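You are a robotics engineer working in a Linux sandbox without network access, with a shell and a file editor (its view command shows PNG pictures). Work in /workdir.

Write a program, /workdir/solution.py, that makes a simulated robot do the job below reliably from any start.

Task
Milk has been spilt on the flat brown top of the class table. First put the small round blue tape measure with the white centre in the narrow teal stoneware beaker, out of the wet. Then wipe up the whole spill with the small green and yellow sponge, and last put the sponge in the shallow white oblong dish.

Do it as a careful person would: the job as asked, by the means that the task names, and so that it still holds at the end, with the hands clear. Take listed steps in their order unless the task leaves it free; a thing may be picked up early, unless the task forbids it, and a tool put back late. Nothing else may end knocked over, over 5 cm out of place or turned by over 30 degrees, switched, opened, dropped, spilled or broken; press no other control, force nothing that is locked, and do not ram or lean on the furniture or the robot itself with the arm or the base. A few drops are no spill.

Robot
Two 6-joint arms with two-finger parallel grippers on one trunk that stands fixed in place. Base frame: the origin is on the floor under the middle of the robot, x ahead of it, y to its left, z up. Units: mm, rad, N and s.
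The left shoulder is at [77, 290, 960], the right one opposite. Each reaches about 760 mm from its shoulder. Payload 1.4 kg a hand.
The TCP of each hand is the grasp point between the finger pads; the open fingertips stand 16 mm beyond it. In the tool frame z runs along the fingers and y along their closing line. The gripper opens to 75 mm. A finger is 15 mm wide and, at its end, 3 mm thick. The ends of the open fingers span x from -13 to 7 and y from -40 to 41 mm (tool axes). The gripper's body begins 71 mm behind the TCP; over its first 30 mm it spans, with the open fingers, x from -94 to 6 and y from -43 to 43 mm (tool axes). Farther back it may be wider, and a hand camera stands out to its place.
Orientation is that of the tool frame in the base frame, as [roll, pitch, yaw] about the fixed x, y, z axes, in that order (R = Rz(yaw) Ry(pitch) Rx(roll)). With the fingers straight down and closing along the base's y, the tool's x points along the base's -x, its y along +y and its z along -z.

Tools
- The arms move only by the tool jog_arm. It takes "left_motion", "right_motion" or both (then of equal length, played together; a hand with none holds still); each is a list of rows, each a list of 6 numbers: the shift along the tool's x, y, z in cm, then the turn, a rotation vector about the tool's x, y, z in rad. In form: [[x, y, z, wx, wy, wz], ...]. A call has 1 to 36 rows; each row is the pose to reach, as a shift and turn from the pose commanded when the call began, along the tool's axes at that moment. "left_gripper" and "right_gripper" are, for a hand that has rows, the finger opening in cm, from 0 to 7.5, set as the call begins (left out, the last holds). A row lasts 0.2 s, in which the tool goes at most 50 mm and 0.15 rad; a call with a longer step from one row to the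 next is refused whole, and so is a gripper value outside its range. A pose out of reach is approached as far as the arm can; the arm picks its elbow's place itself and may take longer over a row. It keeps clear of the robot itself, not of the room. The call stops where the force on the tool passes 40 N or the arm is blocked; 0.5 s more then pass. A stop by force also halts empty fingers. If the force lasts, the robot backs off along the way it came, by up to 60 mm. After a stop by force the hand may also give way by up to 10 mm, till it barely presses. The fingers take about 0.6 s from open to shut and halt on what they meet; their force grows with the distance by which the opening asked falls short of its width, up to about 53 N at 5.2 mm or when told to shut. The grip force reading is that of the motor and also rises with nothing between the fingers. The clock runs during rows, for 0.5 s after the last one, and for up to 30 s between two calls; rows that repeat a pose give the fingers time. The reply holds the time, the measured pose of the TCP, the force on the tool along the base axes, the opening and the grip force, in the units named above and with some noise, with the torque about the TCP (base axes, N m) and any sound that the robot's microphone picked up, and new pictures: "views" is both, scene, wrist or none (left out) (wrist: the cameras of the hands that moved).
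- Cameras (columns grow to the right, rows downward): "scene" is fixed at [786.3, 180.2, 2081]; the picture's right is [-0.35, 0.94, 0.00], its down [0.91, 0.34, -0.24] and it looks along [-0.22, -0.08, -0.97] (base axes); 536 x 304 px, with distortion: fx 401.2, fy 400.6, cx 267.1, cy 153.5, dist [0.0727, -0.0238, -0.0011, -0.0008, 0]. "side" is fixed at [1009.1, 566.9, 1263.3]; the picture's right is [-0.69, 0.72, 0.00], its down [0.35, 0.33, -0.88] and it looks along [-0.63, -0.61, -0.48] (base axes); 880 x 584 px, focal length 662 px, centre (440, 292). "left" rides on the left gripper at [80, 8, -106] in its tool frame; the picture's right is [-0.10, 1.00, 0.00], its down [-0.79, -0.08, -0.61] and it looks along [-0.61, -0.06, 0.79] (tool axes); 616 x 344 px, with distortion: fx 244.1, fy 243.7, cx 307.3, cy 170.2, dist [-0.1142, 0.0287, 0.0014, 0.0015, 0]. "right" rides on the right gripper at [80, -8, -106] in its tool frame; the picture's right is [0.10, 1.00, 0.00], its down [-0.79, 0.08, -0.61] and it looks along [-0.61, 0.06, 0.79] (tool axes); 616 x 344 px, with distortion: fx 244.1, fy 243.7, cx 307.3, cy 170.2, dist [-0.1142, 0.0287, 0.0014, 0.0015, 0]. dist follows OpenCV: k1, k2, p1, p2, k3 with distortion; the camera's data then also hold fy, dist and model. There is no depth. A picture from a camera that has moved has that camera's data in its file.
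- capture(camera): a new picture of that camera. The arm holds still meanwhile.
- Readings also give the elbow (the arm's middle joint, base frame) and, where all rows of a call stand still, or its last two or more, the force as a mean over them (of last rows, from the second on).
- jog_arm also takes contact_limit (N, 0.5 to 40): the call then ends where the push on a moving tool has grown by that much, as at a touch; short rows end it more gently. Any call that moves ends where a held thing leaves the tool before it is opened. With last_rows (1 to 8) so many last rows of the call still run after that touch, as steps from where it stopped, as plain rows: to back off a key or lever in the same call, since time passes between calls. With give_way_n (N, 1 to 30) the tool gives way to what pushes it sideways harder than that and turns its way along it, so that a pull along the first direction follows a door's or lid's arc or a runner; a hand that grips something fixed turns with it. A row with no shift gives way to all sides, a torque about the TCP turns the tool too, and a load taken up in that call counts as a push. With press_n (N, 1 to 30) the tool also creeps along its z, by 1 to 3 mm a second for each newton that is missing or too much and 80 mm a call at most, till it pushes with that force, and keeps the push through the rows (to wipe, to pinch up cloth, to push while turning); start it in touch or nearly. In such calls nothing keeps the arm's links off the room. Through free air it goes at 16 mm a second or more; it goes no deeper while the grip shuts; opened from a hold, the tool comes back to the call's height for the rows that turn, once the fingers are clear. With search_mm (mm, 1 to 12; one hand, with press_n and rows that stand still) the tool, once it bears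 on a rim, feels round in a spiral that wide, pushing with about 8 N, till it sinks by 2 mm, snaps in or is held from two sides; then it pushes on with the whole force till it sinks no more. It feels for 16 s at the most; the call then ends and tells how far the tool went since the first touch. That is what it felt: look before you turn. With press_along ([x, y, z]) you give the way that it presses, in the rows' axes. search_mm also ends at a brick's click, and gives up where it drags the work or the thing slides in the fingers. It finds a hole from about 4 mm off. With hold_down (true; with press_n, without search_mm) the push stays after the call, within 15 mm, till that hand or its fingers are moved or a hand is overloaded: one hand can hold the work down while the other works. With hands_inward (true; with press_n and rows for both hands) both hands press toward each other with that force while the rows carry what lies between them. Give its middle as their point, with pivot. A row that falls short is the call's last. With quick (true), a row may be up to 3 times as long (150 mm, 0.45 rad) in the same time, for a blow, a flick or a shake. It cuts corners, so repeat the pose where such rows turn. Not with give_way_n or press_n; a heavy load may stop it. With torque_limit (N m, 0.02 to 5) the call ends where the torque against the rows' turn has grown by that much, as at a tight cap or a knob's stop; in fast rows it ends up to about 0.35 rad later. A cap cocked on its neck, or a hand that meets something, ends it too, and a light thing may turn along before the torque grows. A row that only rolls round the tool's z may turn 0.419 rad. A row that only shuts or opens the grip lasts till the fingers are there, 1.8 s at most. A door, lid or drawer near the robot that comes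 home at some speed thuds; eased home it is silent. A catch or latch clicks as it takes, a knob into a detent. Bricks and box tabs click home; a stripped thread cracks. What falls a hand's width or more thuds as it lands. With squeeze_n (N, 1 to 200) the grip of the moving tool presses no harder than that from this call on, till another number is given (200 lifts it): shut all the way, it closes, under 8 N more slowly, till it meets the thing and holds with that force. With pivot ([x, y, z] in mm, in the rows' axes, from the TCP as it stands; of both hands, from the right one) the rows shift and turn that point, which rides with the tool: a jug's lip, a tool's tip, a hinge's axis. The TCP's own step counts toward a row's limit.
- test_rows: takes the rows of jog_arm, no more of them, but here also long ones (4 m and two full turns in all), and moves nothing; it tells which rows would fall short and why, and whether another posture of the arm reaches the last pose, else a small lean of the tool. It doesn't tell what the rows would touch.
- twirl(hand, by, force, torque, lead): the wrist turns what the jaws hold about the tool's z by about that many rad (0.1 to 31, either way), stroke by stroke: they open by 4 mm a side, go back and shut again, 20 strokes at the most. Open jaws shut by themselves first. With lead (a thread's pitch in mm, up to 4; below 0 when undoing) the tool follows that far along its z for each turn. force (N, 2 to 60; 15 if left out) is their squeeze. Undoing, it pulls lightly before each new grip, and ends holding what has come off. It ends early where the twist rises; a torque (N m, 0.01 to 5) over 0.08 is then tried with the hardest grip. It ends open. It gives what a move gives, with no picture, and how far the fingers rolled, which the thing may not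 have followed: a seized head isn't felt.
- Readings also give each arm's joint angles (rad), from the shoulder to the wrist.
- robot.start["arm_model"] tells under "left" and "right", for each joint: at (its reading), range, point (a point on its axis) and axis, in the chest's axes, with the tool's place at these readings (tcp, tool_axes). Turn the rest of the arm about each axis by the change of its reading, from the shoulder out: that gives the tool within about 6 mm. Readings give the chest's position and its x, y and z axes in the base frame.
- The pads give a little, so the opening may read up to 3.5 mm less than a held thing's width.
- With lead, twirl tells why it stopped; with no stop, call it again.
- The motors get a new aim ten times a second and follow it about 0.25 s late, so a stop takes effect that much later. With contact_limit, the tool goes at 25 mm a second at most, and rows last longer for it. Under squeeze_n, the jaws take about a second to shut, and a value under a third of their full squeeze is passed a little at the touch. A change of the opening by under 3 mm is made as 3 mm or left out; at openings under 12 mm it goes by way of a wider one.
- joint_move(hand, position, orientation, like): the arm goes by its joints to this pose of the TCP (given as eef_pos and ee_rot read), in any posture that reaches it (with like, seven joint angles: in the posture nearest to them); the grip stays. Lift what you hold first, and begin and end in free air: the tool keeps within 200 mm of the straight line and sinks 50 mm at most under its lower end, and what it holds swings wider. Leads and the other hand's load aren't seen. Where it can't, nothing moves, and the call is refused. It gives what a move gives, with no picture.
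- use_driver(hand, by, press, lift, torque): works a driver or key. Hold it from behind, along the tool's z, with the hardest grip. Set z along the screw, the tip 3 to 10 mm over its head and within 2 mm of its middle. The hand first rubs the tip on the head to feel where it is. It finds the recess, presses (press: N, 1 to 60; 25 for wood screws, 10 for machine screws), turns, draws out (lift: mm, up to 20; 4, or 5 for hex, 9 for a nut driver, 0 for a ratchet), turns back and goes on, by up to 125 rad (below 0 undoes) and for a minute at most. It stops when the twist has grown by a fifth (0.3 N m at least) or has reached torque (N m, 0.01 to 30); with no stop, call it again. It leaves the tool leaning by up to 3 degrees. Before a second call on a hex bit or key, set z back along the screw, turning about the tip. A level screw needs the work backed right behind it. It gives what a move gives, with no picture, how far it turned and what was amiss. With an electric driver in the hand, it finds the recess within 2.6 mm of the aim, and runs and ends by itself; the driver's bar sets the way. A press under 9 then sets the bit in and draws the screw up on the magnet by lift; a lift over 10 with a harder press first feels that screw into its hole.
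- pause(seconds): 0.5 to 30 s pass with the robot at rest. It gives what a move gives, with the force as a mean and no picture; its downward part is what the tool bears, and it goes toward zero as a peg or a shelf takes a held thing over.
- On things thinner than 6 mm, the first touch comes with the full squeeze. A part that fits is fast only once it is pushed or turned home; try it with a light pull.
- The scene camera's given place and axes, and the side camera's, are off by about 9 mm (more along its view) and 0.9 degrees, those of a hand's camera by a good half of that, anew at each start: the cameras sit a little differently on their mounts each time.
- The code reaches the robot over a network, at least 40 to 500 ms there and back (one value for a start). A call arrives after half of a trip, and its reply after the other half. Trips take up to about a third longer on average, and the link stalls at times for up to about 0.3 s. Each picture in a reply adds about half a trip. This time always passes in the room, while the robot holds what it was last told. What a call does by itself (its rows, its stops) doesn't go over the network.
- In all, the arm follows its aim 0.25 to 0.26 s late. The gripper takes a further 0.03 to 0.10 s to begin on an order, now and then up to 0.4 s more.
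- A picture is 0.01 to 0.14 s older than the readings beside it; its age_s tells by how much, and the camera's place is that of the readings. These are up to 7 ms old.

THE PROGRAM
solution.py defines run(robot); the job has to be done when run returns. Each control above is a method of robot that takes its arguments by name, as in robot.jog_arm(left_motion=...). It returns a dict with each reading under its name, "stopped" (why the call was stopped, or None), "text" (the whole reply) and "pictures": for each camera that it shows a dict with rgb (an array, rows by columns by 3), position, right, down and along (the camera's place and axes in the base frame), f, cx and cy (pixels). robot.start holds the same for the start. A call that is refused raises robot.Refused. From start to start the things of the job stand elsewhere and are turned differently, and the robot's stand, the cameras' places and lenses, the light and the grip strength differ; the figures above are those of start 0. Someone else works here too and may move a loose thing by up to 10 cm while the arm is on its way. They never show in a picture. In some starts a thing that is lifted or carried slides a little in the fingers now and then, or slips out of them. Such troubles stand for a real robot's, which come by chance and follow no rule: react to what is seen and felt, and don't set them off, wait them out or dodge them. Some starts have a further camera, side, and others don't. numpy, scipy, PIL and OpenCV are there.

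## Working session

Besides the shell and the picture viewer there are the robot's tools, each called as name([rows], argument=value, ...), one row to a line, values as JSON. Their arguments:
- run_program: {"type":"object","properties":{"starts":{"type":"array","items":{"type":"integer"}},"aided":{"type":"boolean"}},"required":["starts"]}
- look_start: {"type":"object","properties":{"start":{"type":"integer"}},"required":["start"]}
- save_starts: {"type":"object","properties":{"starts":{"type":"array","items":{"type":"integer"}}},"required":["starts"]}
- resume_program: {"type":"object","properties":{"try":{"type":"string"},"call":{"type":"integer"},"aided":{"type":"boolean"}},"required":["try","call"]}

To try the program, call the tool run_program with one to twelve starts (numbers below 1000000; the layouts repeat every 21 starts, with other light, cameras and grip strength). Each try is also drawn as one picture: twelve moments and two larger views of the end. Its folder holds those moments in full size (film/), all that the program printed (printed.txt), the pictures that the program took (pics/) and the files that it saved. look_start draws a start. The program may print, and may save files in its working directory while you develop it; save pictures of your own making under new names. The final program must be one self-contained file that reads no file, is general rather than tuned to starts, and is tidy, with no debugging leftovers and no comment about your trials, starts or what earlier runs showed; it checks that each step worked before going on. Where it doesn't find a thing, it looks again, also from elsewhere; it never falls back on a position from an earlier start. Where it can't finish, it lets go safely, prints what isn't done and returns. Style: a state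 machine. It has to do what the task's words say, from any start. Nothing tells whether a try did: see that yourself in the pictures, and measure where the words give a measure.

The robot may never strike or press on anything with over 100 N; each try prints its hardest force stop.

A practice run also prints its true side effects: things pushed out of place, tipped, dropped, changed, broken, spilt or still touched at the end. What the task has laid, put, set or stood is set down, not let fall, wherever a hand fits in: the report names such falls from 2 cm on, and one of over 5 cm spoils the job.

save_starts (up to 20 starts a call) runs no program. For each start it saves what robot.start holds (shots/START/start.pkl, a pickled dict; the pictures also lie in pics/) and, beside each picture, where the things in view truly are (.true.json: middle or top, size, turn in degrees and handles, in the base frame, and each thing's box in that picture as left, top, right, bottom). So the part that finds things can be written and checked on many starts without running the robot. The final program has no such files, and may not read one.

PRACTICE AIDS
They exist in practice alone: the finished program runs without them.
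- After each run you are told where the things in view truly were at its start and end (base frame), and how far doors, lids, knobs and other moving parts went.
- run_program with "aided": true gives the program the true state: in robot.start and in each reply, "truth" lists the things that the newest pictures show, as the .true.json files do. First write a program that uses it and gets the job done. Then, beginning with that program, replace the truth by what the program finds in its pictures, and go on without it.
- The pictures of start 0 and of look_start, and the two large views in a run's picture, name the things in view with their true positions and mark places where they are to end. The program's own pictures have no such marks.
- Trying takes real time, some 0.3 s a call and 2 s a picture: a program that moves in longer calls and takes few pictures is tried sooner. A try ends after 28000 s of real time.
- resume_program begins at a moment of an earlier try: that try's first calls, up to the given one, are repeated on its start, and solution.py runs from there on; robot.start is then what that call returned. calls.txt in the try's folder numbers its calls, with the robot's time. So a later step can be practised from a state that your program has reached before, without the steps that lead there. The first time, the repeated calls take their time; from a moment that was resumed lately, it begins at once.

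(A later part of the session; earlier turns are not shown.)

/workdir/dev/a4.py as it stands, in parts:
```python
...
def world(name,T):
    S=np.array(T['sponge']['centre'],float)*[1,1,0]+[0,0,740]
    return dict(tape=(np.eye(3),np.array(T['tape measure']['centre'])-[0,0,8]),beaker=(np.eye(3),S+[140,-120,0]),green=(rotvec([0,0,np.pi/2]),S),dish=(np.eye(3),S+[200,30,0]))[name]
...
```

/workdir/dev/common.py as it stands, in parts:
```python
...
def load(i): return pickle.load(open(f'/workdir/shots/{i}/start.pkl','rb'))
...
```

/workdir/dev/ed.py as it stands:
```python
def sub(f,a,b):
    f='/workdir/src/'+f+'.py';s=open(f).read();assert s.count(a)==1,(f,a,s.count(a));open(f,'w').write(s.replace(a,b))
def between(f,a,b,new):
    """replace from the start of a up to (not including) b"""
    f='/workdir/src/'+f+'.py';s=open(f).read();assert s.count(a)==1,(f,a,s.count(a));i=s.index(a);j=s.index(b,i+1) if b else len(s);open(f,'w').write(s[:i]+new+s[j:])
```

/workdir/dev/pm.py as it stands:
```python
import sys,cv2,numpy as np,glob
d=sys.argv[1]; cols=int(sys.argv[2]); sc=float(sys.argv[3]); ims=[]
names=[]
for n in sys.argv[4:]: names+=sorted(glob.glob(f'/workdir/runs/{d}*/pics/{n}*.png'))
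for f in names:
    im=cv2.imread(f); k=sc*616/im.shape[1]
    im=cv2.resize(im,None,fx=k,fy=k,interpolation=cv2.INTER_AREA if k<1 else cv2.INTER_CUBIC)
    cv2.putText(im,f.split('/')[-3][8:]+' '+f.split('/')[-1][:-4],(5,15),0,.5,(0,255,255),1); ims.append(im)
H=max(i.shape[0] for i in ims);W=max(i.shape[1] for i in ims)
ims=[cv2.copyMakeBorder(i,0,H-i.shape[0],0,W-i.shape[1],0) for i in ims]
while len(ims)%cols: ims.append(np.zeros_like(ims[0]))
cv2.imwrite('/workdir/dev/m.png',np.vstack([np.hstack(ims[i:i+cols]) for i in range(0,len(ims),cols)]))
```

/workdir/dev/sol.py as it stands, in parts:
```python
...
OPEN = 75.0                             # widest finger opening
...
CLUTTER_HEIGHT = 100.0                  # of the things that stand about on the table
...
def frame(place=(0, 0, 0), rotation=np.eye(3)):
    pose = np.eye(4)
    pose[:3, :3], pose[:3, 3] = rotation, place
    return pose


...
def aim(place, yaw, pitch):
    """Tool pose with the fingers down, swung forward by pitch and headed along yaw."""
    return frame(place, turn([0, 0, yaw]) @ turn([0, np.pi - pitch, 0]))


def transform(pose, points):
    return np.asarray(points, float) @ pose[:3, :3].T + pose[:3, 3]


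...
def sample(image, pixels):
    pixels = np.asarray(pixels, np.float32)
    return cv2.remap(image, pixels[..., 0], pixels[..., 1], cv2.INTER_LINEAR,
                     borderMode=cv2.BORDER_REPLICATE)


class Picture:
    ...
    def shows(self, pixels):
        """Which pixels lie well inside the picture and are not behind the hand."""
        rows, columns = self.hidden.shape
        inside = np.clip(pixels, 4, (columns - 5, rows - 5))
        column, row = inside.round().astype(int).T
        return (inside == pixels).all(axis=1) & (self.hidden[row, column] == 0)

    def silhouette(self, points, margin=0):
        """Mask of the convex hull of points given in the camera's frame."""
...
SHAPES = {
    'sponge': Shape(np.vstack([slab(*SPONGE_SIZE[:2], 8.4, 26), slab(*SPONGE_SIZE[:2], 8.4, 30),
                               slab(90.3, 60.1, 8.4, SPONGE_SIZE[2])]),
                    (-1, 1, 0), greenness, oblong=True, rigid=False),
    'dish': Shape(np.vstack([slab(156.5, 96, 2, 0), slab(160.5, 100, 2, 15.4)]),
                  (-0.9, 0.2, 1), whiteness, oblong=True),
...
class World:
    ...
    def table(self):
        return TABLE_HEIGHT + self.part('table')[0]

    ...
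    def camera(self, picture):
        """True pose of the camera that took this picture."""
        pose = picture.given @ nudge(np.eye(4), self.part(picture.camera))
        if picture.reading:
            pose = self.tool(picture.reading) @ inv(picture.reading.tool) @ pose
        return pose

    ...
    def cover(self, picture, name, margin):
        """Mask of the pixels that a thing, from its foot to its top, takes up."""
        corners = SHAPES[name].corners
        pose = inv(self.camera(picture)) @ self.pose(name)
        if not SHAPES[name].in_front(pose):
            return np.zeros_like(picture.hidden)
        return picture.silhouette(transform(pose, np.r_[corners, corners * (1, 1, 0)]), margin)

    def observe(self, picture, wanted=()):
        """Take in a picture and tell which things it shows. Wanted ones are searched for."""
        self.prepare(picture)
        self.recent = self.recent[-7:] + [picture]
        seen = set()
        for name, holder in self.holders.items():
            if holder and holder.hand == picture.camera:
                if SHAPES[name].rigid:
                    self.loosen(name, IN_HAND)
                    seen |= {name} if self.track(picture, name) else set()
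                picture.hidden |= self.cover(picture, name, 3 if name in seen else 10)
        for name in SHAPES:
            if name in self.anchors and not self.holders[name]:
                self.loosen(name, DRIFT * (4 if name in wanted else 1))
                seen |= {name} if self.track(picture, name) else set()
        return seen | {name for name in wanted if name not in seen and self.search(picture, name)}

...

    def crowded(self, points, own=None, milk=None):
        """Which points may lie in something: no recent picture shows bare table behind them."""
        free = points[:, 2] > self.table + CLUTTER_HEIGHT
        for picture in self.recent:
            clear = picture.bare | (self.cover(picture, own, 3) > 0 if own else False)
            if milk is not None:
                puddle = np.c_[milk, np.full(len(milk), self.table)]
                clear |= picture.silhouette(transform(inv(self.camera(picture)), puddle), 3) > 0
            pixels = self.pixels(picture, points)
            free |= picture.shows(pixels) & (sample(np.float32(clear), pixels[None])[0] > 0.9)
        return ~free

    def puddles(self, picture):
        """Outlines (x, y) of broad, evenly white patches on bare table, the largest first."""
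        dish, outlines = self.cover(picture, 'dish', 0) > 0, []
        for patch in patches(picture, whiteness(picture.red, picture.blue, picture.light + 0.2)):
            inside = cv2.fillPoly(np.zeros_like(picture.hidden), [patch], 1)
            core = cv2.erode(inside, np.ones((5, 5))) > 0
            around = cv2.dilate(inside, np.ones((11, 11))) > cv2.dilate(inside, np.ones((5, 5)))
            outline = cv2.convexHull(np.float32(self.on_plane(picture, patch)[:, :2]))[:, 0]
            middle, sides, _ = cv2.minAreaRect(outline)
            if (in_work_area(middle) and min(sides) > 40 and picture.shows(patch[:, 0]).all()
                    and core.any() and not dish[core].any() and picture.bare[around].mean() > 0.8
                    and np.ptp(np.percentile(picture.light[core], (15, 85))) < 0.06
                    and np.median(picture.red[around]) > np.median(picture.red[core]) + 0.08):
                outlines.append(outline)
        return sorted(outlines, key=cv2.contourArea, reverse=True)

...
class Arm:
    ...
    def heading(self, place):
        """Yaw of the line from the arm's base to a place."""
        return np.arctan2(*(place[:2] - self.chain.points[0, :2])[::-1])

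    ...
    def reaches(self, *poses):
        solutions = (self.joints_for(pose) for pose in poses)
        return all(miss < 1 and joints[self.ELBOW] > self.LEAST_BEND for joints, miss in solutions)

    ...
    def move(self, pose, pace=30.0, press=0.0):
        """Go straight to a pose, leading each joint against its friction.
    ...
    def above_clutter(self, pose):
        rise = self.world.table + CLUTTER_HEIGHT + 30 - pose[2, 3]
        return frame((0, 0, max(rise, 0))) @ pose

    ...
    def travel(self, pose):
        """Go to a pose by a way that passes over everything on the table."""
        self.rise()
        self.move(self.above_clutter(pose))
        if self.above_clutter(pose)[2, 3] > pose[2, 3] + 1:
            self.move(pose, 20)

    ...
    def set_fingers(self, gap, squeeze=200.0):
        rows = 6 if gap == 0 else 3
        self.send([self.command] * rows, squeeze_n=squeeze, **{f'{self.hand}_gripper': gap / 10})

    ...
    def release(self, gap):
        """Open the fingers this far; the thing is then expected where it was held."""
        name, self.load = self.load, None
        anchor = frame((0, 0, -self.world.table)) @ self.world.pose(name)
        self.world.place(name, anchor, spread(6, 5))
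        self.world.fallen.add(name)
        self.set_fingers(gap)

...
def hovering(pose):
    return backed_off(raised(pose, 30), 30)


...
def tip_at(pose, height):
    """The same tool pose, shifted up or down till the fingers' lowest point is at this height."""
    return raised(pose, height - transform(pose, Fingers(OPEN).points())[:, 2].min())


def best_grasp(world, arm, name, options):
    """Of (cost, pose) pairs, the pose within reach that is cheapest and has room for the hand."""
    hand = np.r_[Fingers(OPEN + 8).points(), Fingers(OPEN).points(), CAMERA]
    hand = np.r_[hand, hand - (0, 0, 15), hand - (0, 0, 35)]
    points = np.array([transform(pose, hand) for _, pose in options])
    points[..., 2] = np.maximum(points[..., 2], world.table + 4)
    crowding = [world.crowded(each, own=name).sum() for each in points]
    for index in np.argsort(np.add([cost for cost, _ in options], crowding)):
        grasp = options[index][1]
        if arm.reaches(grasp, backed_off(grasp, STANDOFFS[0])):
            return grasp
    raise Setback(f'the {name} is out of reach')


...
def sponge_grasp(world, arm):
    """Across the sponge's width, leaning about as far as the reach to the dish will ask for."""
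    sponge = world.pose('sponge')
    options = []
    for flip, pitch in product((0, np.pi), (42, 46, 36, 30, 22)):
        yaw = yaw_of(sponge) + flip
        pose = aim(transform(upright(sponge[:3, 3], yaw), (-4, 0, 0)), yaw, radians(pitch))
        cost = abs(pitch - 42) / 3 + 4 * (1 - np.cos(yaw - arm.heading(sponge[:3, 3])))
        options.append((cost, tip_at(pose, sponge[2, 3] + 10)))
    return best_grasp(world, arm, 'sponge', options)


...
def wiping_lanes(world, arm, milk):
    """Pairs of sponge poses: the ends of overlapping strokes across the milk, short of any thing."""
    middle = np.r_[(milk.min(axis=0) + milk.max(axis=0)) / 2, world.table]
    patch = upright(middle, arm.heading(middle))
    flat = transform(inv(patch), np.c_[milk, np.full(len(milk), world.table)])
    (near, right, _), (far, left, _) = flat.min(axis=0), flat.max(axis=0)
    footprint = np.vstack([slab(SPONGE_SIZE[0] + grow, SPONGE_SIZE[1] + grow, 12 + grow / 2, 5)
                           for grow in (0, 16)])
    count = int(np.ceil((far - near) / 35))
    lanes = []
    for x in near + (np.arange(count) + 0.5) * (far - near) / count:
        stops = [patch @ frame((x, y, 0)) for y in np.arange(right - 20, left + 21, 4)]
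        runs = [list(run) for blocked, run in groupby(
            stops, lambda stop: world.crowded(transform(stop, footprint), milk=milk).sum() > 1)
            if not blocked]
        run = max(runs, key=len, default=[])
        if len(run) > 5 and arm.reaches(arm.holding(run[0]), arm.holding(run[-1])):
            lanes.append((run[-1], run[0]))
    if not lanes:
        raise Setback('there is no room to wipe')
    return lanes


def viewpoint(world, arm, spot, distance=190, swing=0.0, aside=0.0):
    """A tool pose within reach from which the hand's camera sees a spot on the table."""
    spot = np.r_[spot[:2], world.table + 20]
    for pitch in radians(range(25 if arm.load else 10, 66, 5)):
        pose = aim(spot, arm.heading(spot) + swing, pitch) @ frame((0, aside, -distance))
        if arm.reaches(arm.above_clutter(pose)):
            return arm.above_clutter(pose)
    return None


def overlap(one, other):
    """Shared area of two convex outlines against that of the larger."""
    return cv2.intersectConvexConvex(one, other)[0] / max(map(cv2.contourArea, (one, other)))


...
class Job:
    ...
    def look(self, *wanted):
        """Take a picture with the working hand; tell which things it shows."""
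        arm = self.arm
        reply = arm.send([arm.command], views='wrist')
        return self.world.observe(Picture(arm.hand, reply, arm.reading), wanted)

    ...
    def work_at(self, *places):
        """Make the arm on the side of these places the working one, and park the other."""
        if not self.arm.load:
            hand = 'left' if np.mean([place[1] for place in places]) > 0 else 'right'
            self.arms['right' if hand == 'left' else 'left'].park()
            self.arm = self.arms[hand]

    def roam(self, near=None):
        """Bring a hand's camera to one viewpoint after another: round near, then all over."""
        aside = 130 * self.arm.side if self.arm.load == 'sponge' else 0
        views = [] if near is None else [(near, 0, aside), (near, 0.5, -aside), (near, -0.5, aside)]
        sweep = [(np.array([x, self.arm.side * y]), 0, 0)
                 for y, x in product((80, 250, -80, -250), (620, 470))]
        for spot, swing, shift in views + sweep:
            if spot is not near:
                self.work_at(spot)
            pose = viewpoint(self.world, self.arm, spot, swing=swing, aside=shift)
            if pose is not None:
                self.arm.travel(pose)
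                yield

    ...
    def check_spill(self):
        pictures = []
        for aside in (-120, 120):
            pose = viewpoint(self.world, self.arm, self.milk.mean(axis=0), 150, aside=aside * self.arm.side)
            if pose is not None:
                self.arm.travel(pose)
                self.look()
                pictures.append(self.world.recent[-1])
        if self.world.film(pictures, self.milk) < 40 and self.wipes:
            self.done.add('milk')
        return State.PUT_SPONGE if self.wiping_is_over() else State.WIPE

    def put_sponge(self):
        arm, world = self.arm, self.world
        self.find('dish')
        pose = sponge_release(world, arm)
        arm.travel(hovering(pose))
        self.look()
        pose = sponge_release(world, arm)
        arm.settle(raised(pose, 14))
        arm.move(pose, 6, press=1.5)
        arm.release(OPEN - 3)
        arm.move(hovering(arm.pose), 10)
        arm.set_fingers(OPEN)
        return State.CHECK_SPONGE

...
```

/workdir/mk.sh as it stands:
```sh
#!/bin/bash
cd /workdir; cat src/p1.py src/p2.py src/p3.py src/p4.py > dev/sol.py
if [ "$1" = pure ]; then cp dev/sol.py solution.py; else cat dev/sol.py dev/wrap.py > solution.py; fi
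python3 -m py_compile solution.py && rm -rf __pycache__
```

```bash
cd /workdir/dev && python3 rp.py 014_start6 46 200 | cut -c1-150 | awk '/== WIPE/{n++} !(n>=2 && /press 5/)'; cd ..; ls runs/014_start6/pics | grep left.png | tr '\n' ' '
```

```text
 47  90.9 l [511.  78. 868.] y-89 p37 err [ 0.2 -0.3 -1.1] [0. 0. 0.] gap 31.6 
 47 == CHECK_SPILL
 48  95.1 l [501. 125. 894.] y-7 p25 err [-1.1  0.5 -5.6] [ 0.  0. -0.] gap 31.6 
 49    look l  |BE 0.5/0.97/1.0 [ 0.2  8.1 -2.5]
 50  99.2 l [530. 363. 894.] y-7 p25 err [-0.5 -0.8 -1. ] [0. 0. 0.] gap 31.6 
 51    look l  |DI 0.8/0.84/1.0 [-2.1  8.2 -4.2] |BE 1.0/0.83/1.0 [-0.9  9.3 -2.5]
 51    film 5948.0
 51 == WIPE
 52 102.7 l [541. 300. 868.] y-7 p36 err [-1.1  0.9 -1.6] [-0.  1.  0.] gap 31.6 
 53 104.8 l [541. 300. 787.] y-7 p36 err [-2.9  0.1 -1. ] [-0.  0. -0.] gap 31.6 
 54 107.6 l [541. 300. 762.] y-7 p36 err [-9.9 -0.  -3.4] [-0.  2.  0.] gap 32.1 press 5.0
 55 110.2 l [531. 224. 762.] y-7 p36 err [-0.5 22.8 -3. ] [4. 0. 2.] gap 31.9 press 5.0
 56 112.8 l [541. 300. 762.] y-7 p36 err [ -5.7 -23.5  -3.6] [-4.  1. -3.] gap 31.9 press 5.0
 57 116.1 l [559. 169. 762.] y-7 p36 err [-2.9 29.  -3.9] [4. 1. 3.] gap 31.9 press 5.0
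 58 119.7 l [576. 312. 762.] y-7 p36 err [ -5.2 -25.2  -3.9] [-4.  1. -3.] gap 31.9 press 5.0
 59 123.2 l [595. 180. 762.] y-7 p36 err [-2.5 28.9 -4. ] [4. 1. 3.] gap 31.9 press 5.0
 60 126.5 l [608. 315. 762.] y-7 p36 err [ -5.1 -26.8  -4.1] [-4.  1. -3.] gap 31.9 press 5.0
 61 129.9 l [595. 180. 762.] y-7 p36 err [ 1.9 25.  -3.8] [ 3. -0.  3.] gap 31.9 press 5.0
 62 133.4 l [609. 317. 762.] y-7 p36 err [ -3.9 -23.7  -3.3] [-4.  1. -2.] gap 31.9 press 5.0
 63 137.4 l [558. 160. 762.] y-7 p36 err [ 4.9 22.5 -2.3] [ 3. -1.  3.] gap 31.9 press 5.0
 64 141.2 l [576. 320. 762.] y-7 p36 err [ -4.1 -24.1  -3.5] [-4.  1. -3.] gap 31.9 press 5.0
 65 144.6 l [528. 201. 762.] y-7 p36 err [ 5.9 18.4 -1.8] [ 3. -1.  2.] gap 31.9 press 5.0
 66 147.8 l [545. 324. 762.] y-7 p36 err [ -4.7 -23.9  -3.4] [-4.  1. -3.] gap 31.9 press 5.0
 67 150.1 l [541. 300. 787.] y-7 p36 err [-6.   0.3 -8. ] [0. 1. 0.] gap 31.6 
 67 == CHECK_SPILL
 68 152.3 l [535. 300. 868.] y-7 p35 err [-2.1  0.5 -4.3] [0. 0. 0.] gap 31.6 
 69 154.9 l [501. 125. 894.] y-7 p25 err [-1.3  0.1 -1.1] [ 0. -0. -0.] gap 31.6 
 70    look l  |BE 0.5/0.85/1.0 [-1.2  9.3 -2.7]
 71 159.0 l [530. 363. 894.] y-7 p25 err [-1.  -0.6 -1.7] [0. 0. 0.] gap 31.6 
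 72    look l  |DI 0.8/0.88/1.0 [-3.   9.1 -4.5] |BE 1.0/0.83/1.0 [-1.5  9.9 -2.8]
 72    film 436.0
 72 == WIPE
 73 162.5 l [572. 296. 868.] y-7 p36 err [-1.2  0.9  0.3] [0. 0. 0.] gap 31.6 
 74 164.6 l [572. 296. 787.] y-7 p36 err [-1.  -0.6  1.1] [-0. -0. -0.] gap 31.6 
 84 194.4 l [572. 296. 787.] y-7 p36 err [-3.3  0.5 -6.5] [-0.  1. -0.] gap 31.6 
 84 == CHECK_SPILL
 85 196.5 l [569. 296. 868.] y-7 p35 err [-2.7  1.6 -5.5] [0. 1. 0.] gap 31.6 
 86 199.1 l [501. 125. 894.] y-7 p25 err [-0.9  1.  -1.5] [ 0.  0. -0.] gap 31.6 
 87    look l  |BE 0.5/0.95/1.0 [-1.7  9.7 -2.9]
 88 203.2 l [530. 363. 894.] y-7 p25 err [-1.1 -0.6 -0.8] [-0.  0.  0.] gap 31.6 
 89    look l  |DI 0.8/0.89/1.0 [-3.7  9.6 -4.7] |BE 1.0/0.85/1.0 [-1.9 10.3 -2.9]
 89    film 404.0
 89 == WIPE
 90 206.6 l [572. 296. 868.] y-7 p36 err [-2.1  1.7  0.4] [-0.  0.  0.] gap 31.6 
 91 208.8 l [572. 296. 787.] y-7 p36 err [-1.8  1.   0.5] [-0.  0.  0.] gap 31.6 
101 238.4 l [572. 296. 787.] y-7 p36 err [-3.1  1.1 -6.2] [-0.  1. -0.] gap 31.6 
101 == CHECK_SPILL
102 240.6 l [569. 297. 868.] y-7 p36 err [-2.9  1.5 -5.4] [0. 1. 0.] gap 31.6 
103 243.2 l [501. 125. 894.] y-7 p25 err [-1.1  2.3 -1.7] [0. 0. 0.] gap 31.6 
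104    look l  |BE 0.6/0.97/1.0 [-2.2 10.1 -2.9]
105 247.3 l [530. 363. 894.] y-7 p25 err [-1.5 -0.4 -1.1] [-0.  0.  0.] gap 31.6 
106    look l  |DI 0.8/0.89/1.0 [-4.3 10.  -4.7] |BE 1.0/0.86/1.0 [-2.3 10.6 -2.9]
106    film 384.0
106 == PUT_SPONGE
107 250.7 l [638. 265. 913.] y-16 p35 err [-0.7  1.  -1. ] [-0.  0.  0.] gap 31.6 
108    look l  |DI 0.7/0.96/1.0 [-4.2  9.5 -5.3] |BE 1.0/0.86/1.0 [-2.2 10.4 -3.4]
109 254.3 l [667. 109. 867.] y1 p45 err [-3.1  1.5  0.3] [ 0.  0. -0.] gap 31.6 
110 256.0 l [667. 109. 825.] y1 p45 err [-1.1  0.1  2.7] [-0.  0. -0.] gap 31.6 
111    look l  |di 0.2/0.92/1.0  |BE 0.4/1.00/0.9 [-1.1 10.1 -4.1]
112 259.2 l [699. 109. 789.] y1 p48 err [ 0.1 -0.8  1.7] [-0. -0.  0.] gap 31.6 
113 261.6 l [699. 109. 775.] y1 p48 err [-3.2  0.4 -4.1] [ 0.  1. -0.] gap 31.6 press 1.5
115 267.0 l [674. 107. 823.] y1 p48 err [-1.9  2.9 -6.5] [0. 1. 0.] gap 71.8 
116 == CHECK_SPONGE
117 271.0 l [673. 111. 866.] y1 p47 err [-1.6  0.5 -6.6] [ 0.  1. -0.] gap 74.8 
118 272.7 l [606. 110. 877.] y1 p47 err [-1.2  1.7 -5.1] [ 0.  1. -0.] gap 74.8 
119    look l  |SP 1.0/0.94/1.0 [-6.   9.9 -2.7] |DI 0.6/0.78/0.7 [-3.5  9.1 -6.1] |BE 1.0/0.94/0.9 [-1.  10.4 -4.2]
119 == FINISH
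120 277.7 l [330. 330. 976.] y-0 p0 err [0.9 1.3 0.6] [ 0. -1.  0.] gap 74.8 
Not done: the milk is not wiped up.
000_left.png 042_left.png 044_left.png 047_left.png 051_left.png 053_left.png 057_left.png 063_left.png 065_left.png 091_left.png 094_left.png 113_left.png 115_left.png 133_left.png 136_left.png 138_left.png 141_left.png 150_left.png 
```

```bash
cd /workdir && python3 dev/pm.py 014_start6 3 0.85 044_left 063_left 065_left 091_left 094_left 133_left 138_left 141_left 150_left
```

```text
(no output)
```

View /workdir/dev/m.png

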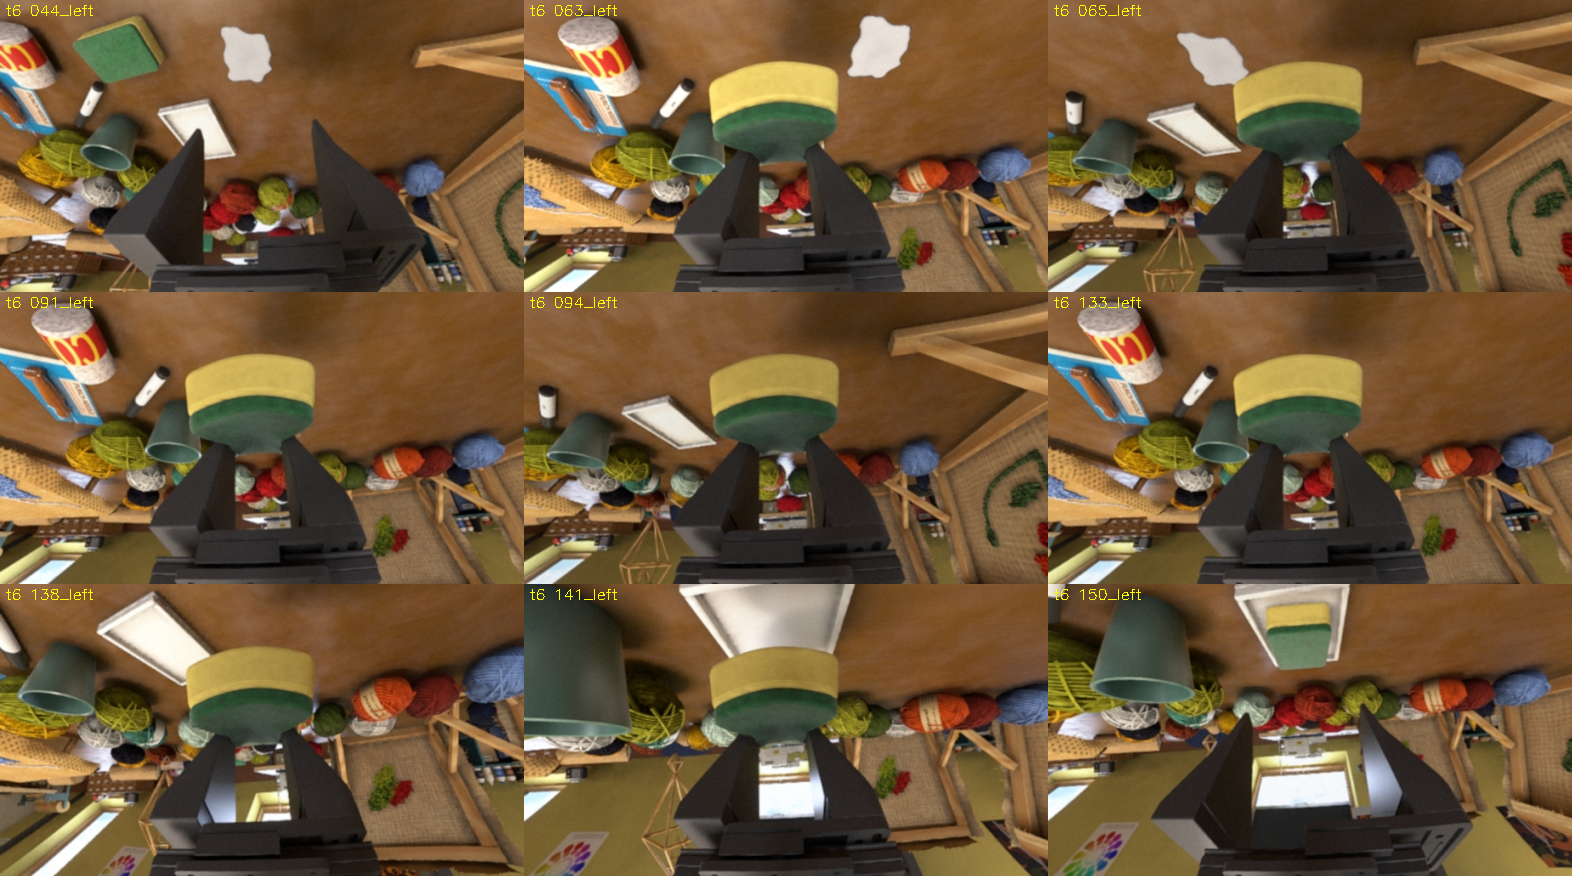

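```bash
cd /workdir/dev && python3 - <<'E'
from ed import *
sub('p2',"self.recent = self.recent[-7:] + [picture]","self.recent = self.recent[-23:] + [picture]")
between('p2',"    def crowded(","    def puddles(",'''    def crowding(self, poses, body, own=None, milk=None):
        """How many of a body's points may lie in another thing, for each of these poses.

        A point is free if it is in no known thing and a picture shows bare table behind it.
        """
        points = np.vstack([transform(pose, body) for pose in poses])
        points[:, 2] = np.maximum(points[:, 2], self.table + 4)
        free = points[:, 2] > self.table + CLUTTER_HEIGHT
        for picture in self.recent:
            clear = picture.bare | (self.cover(picture, own, 3) > 0 if own else False)
            if milk is not None:
                puddle = np.c_[milk, np.full(len(milk), self.table)]
                clear |= picture.silhouette(transform(inv(self.camera(picture)), puddle), 3) > 0
            pixels = self.pixels(picture, points)
            behind = sample(np.float32(clear), pixels.reshape(len(poses), -1, 2)).ravel()
            free |= picture.shows(pixels) & (behind > 0.9)
        for name in self.anchors:
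            if name != own and not self.holders[name]:
                bounds = SHAPES[name].corners.max(axis=0)
                free &= (abs(transform(inv(self.pose(name)), points)) > bounds).any(axis=1)
        return np.sum(~free.reshape(len(poses), -1), axis=1)

''')
between('p4',"    points = np.array([transform(pose, hand)","        if arm.reaches(grasp,",'''    costs, grasps = zip(*options)
    for index in np.argsort(costs + world.crowding(grasps, hand, own=name)):
        grasp = grasps[index]
''')
between('p4',"        runs = [list(run) for blocked","        if len(run) > 5",'''        blocked = world.crowding(stops, footprint, milk=milk) > 1
        runs = [list(run) for bad, run in groupby(range(len(stops)), blocked.item) if not bad]
        run = [stops[index] for index in max(runs, key=len, default=[])]
''')
between('p4',"def viewpoint(","def overlap",'''def viewpoint(world, arm, spot, swing=0.0, side=0):
    """A tool pose within reach from which the hand's camera sees a spot on the table.

    With side, the hand keeps to the left (1) or right (-1), so that its load hides nothing.
    """
    spot = np.r_[spot[:2], world.table + 20]
    offset = frame((40, 165 * side, -150) if side else (0, 0, -190))
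    for pitch in radians(range(20 if arm.load else 10, 66, 5)):
        pose = arm.above_clutter(aim(spot, arm.heading(spot) + swing, pitch) @ offset)
        if arm.reaches(pose):
            return pose
    return None


''')
between('p4',"        aside = 130 * self.arm.side","            if pose is not None:\n                self.arm.travel(pose)\n                yield",'''        aside = self.arm.side if self.arm.load == 'sponge' else 0
        views = [] if near is None else [(near, 0, aside), (near, 0.5, -aside), (near, -0.5, aside)]
        sweep = [(np.array([x, self.arm.side * y]), 0, 0)
                 for y, x in product((80, 250, -80, -250), (620, 470))]
        for spot, swing, side in views + sweep:
            if spot is not near:
                self.work_at(spot)
            pose = viewpoint(self.world, self.arm, spot, swing, side)
''')
sub('p4',"""        for aside in (-120, 120):
            pose = viewpoint(self.world, self.arm, self.milk.mean(axis=0), 150, aside=aside * self.arm.side)
""","""        for side in (-self.arm.side, self.arm.side):
            pose = viewpoint(self.world, self.arm, self.milk.mean(axis=0), side=side)
""")
sub('p4',"""        arm.move(pose, 6, press=1.5)
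        arm.release(OPEN - 3)
        arm.move(hovering(arm.pose), 10)
        arm.set_fingers(OPEN)
""","""        arm.move(pose, 6)
        arm.release(OPEN)
        arm.move(hovering(arm.pose), 10)
        self.look()
""")
sub('p4',"tip_at(pose, sponge[2, 3] + 10)","tip_at(pose, sponge[2, 3] + 11)")
E
cd .. && ./mk.sh; cat > dev/sum.py <<'E'
"""per run: truth-based events. sum.py RUNPREFIX"""
import sys,glob,pickle,numpy as np
np.set_printoptions(precision=0,suppress=True,linewidth=200)
NM={'tape':'tape measure','beaker':'stoneware beaker','sponge':'sponge','dish':'wool soap dish'}
for d in sorted(glob.glob(f'/workdir/runs/{sys.argv[1]}*')):
    try: L=pickle.load(open(d+'/calls.pkl','rb'))
    except Exception as e: print(d,e);continue
    print('##',d.split('/')[-1],len(L))
    last={};lastrel={}
    for i,(n,k,r) in enumerate(L):
        if isinstance(r,str): print('  ',i,'REFUSED',r[:150]);continue
        if r.get('stopped'): print('  ',i,'STOP',r['stopped'][:150])
        for s,nm in NM.items():
            t=[x for x in r.get('truth',[]) if x['name']==nm]
            if not t: continue
            t=t[0];p=np.array(t.get('top') if s=='dish' else t['centre'],float) if (s!='dish' or 'top' in t) else None
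            if p is None: continue
            h={'tape':'right','sponge':'left'}.get(s)
            if h and h+'_eef_pos' not in r: continue
            held=h and 12<r[h+'_finger_gap']<{'tape':53.5,'sponge':45}[s] and np.linalg.norm(p-r[h+'_eef_pos'])<45
            if held:
                from scipy.spatial.transform import Rotation as Ro
                rel=Ro.from_euler('xyz',r[h+'_ee_rot']).inv().apply(p-r[h+'_eef_pos'])
                if s in lastrel and np.linalg.norm(rel-lastrel[s])>6: print('  ',i,s,'slid',rel-lastrel[s],'gap',r[h+'_finger_gap'])
                lastrel[s]=rel
            else:
                if s in lastrel: print('  ',i,s,'released at',p,'from',last[s]);del lastrel[s]
                elif s in last and np.linalg.norm(p-last[s])>2.5: print('  ',i,s,'moved',last[s],'->',p)
            last[s]=p
E
```

```text
(no output)
```

run_program(starts=[7,8,9,10,11,12], aided=true)

```text
start 7: the program ran to its end; ended at 329 s after 144 calls; force stops 0; side effects: none; picture: runs/015_start7/film.png
truly, at the start (base frame, mm): tape measure middle [411.0, -158.0, 748.0], turned 11.0 degrees; stoneware beaker middle [650.0, -50.0, 783.0], turned 0.0 degrees; sponge middle [510.0, 70.0, 756.0]; wool soap dish top [710.0, 100.0, 746.0], turned 0.0 degrees; cotton reel middle [479.0, -67.0, 763.0], turned -25.0 degrees; marker pen middle [585.0, -73.0, 749.0], turned -60.0 degrees; punch needle pack middle [552.0, -211.0, 752.0], turned -35.0 degrees
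truly, at the end (base frame, mm): tape measure middle [651.0, -51.0, 760.0], turned 35.0 degrees; stoneware beaker middle [650.0, -50.0, 783.0], turned 0.0 degrees; sponge middle [718.0, 97.0, 762.0]; wool soap dish top [710.0, 100.0, 746.0], turned 0.0 degrees; punch needle pack middle [552.0, -211.0, 752.0], turned -35.0 degrees; cotton reel middle [485.0, -60.0, 763.0], turned -26.0 degrees; yarn ball middle [699.0, -285.0, 780.0], turned -15.0 degrees; yarn ball middle [674.0, -175.0, 780.0], turned 10.0 degrees; marker pen middle [585.0, -73.0, 749.0], turned -60.0 degrees
truly, parts that move: straw mobile turns from -90 (shut) to 90 (open) degrees: 0 at the start, 0 to 0 on the way, 0 at the end
PICK_TAPE: the tape has moved
Not done: the milk is not wiped up.
145 calls 329.2

start 8: the program ran to its end; ended at 303 s after 138 calls; force stops 0; side effects: none; picture: runs/015_start8/film.png
truly, at the start (base frame, mm): tape measure middle [396.0, -168.0, 748.0], turned -60.0 degrees; stoneware beaker middle [650.0, -50.0, 783.0], turned 0.0 degrees; sponge middle [510.0, 70.0, 756.0]; wool soap dish top [710.0, 100.0, 746.0], turned 0.0 degrees; cotton reel middle [479.0, -67.0, 763.0], turned -25.0 degrees; punch needle pack middle [552.0, -211.0, 752.0], turned -35.0 degrees
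truly, at the end (base frame, mm): tape measure middle [649.0, -49.0, 758.0], turned -66.0 degrees; stoneware beaker middle [650.0, -50.0, 783.0], turned 1.0 degrees; sponge middle [709.0, 97.0, 762.0]; wool soap dish top [710.0, 100.0, 746.0], turned 0.0 degrees; punch needle pack middle [552.0, -211.0, 752.0], turned -35.0 degrees; cotton reel middle [479.0, -67.0, 763.0], turned -25.0 degrees; yarn ball middle [699.0, -285.0, 780.0], turned -15.0 degrees; yarn ball middle [674.0, -175.0, 780.0], turned 10.0 degrees; marker pen middle [585.0, -73.0, 749.0], turned -60.0 degrees
truly, parts that move: straw mobile turns from -90 (shut) to 90 (open) degrees: 0 at the start, 0 to 0 on the way, 0 at the end
Not done: the milk is not wiped up.
139 calls 303.1

start 9: the program ran to its end; ended at 353 s after 150 calls; force stops 0; side effects: none; picture: runs/015_start9/film.png
truly, at the start (base frame, mm): tape measure middle [391.0, -162.0, 748.0], turned 97.0 degrees; stoneware beaker middle [650.0, -50.0, 783.0], turned 0.0 degrees; sponge middle [510.0, 70.0, 756.0]; wool soap dish top [710.0, 100.0, 746.0], turned 0.0 degrees; cotton reel middle [479.0, -67.0, 763.0], turned -25.0 degrees; punch needle pack middle [552.0, -211.0, 752.0], turned -35.0 degrees; marker pen middle [585.0, -73.0, 749.0], turned -60.0 degrees; yarn ball middle [674.0, -175.0, 780.0], turned 10.0 degrees
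truly, at the end (base frame, mm): tape measure middle [650.0, -51.0, 759.0], turned 82.0 degrees; stoneware beaker middle [650.0, -51.0, 783.0], turned -1.0 degrees; sponge middle [710.0, 97.0, 762.0]; wool soap dish top [710.0, 100.0, 746.0], turned 0.0 degrees; punch needle pack middle [552.0, -211.0, 752.0], turned -35.0 degrees; cotton reel middle [479.0, -67.0, 763.0], turned -25.0 degrees; yarn ball middle [699.0, -285.0, 780.0], turned -15.0 degrees; yarn ball middle [674.0, -175.0, 780.0], turned 10.0 degrees; marker pen middle [585.0, -73.0, 749.0], turned -60.0 degrees
truly, parts that move: straw mobile turns from -90 (shut) to 90 (open) degrees: 0 at the start, 0 to 0 on the way, 0 at the end
PICK_TAPE: the tape is no longer where it was
Not done: the milk is not wiped up.
151 calls 352.7

start 10: the program ran to its end; ended at 287 s after 133 calls; force stops 0; side effects: none; picture: runs/015_start10/film.png
truly, at the start (base frame, mm): tape measure middle [404.0, -189.0, 748.0], turned 96.0 degrees; stoneware beaker middle [650.0, -50.0, 783.0], turned 0.0 degrees; sponge middle [510.0, 70.0, 756.0]; wool soap dish top [710.0, 100.0, 746.0], turned 0.0 degrees; cotton reel middle [479.0, -67.0, 763.0], turned -25.0 degrees; punch needle pack middle [552.0, -211.0, 752.0], turned -35.0 degrees; marker pen middle [585.0, -73.0, 749.0], turned -60.0 degrees; yarn ball middle [674.0, -175.0, 780.0], turned 10.0 degrees
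truly, at the end (base frame, mm): tape measure middle [649.0, -50.0, 759.0], turned 101.0 degrees; stoneware beaker middle [650.0, -50.0, 783.0], turned 0.0 degrees; sponge middle [710.0, 100.0, 762.0]; wool soap dish top [710.0, 101.0, 746.0], turned 0.0 degrees; punch needle pack middle [552.0, -211.0, 752.0], turned -35.0 degrees; cotton reel middle [479.0, -67.0, 763.0], turned -25.0 degrees; yarn ball middle [699.0, -285.0, 780.0], turned -15.0 degrees; yarn ball middle [674.0, -175.0, 780.0], turned 10.0 degrees; marker pen middle [585.0, -73.0, 749.0], turned -60.0 degrees
truly, parts that move: straw mobile turns from -90 (shut) to 90 (open) degrees: 0 at the start, 0 to 0 on the way, 0 at the end
Not done: the milk is not wiped up.
134 calls 287.2

start 11: the program ran to its end; ended at 303 s after 128 calls; force stops 0; side effects: none; picture: runs/015_start11/film.png
truly, at the start (base frame, mm): tape measure middle [401.0, -176.0, 748.0], turned 65.0 degrees; stoneware beaker middle [650.0, -50.0, 783.0], turned 0.0 degrees; sponge middle [510.0, 70.0, 756.0]; wool soap dish top [710.0, 100.0, 746.0], turned 0.0 degrees; cotton reel middle [479.0, -67.0, 763.0], turned -25.0 degrees; punch needle pack middle [552.0, -211.0, 752.0], turned -35.0 degrees
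truly, at the end (base frame, mm): tape measure middle [650.0, -50.0, 760.0], turned 36.0 degrees; stoneware beaker middle [650.0, -50.0, 783.0], turned 0.0 degrees; sponge middle [706.0, 98.0, 762.0]; wool soap dish top [710.0, 100.0, 746.0], turned 0.0 degrees; punch needle pack middle [552.0, -211.0, 752.0], turned -35.0 degrees; cotton reel middle [479.0, -67.0, 763.0], turned -25.0 degrees; yarn ball middle [699.0, -285.0, 780.0], turned -15.0 degrees; yarn ball middle [674.0, -175.0, 780.0], turned 10.0 degrees; marker pen middle [585.0, -73.0, 749.0], turned -60.0 degrees
truly, parts that move: straw mobile turns from -90 (shut) to 90 (open) degrees: 0 at the start, 0 to 0 on the way, 0 at the end
Not done: the milk is not wiped up.
129 calls 302.8

start 12: the program ran to its end; ended at 896 s after 483 calls; force stops 0; side effects: sponge tipped; picture: runs/015_start12/film.png
truly, at the start (base frame, mm): tape measure middle [395.0, -165.0, 748.0], turned 106.0 degrees; stoneware beaker middle [650.0, -50.0, 783.0], turned 0.0 degrees; sponge middle [510.0, 70.0, 756.0]; wool soap dish top [710.0, 100.0, 746.0], turned 0.0 degrees; cotton reel middle [479.0, -67.0, 763.0], turned -25.0 degrees; marker pen middle [585.0, -73.0, 749.0], turned -60.0 degrees; punch needle pack middle [552.0, -211.0, 752.0], turned -35.0 degrees
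truly, at the end (base frame, mm): tape measure middle [650.0, -50.0, 760.0], turned 107.0 degrees; stoneware beaker middle [650.0, -50.0, 783.0], turned 0.0 degrees; sponge middle [695.0, 107.0, 778.0]; wool soap dish top [709.0, 94.0, 746.0], turned 1.0 degrees; punch needle pack middle [552.0, -211.0, 752.0], turned -35.0 degrees; cotton reel middle [479.0, -67.0, 763.0], turned -25.0 degrees; yarn ball middle [699.0, -285.0, 780.0], turned -15.0 degrees; yarn ball middle [674.0, -175.0, 780.0], turned 10.0 degrees; marker pen middle [585.0, -73.0, 749.0], turned -60.0 degrees
truly, parts that move: straw mobile turns from -90 (shut) to 90 (open) degrees: 0 at the start, 0 to 0 on the way, 0 at the end
CHECK_SPONGE: the dish is not to be seen
PICK_SPONGE: the sponge is no longer where it was
PICK_SPONGE: the sponge is not to be seen
PICK_SPONGE: the sponge is not to be seen
PICK_SPONGE: the sponge is not to be seen
PICK_SPONGE: the sponge is not to be seen
PICK_SPONGE: the sponge is not to be seen
PICK_SPONGE: the sponge is not to be seen
PICK_SPONGE: the sponge is not to be seen
PICK_SPONGE: the sponge is not to be seen
PICK_SPONGE: the sponge is not to be seen
PICK_SPONGE: the sponge is not to be seen
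PICK_SPONGE: the sponge is not to be seen
PICK_SPONGE: the sponge is not to be seen
Not done: the milk is not wiped up.
Not done: the sponge is not in the dish.
484 calls 895.6
```

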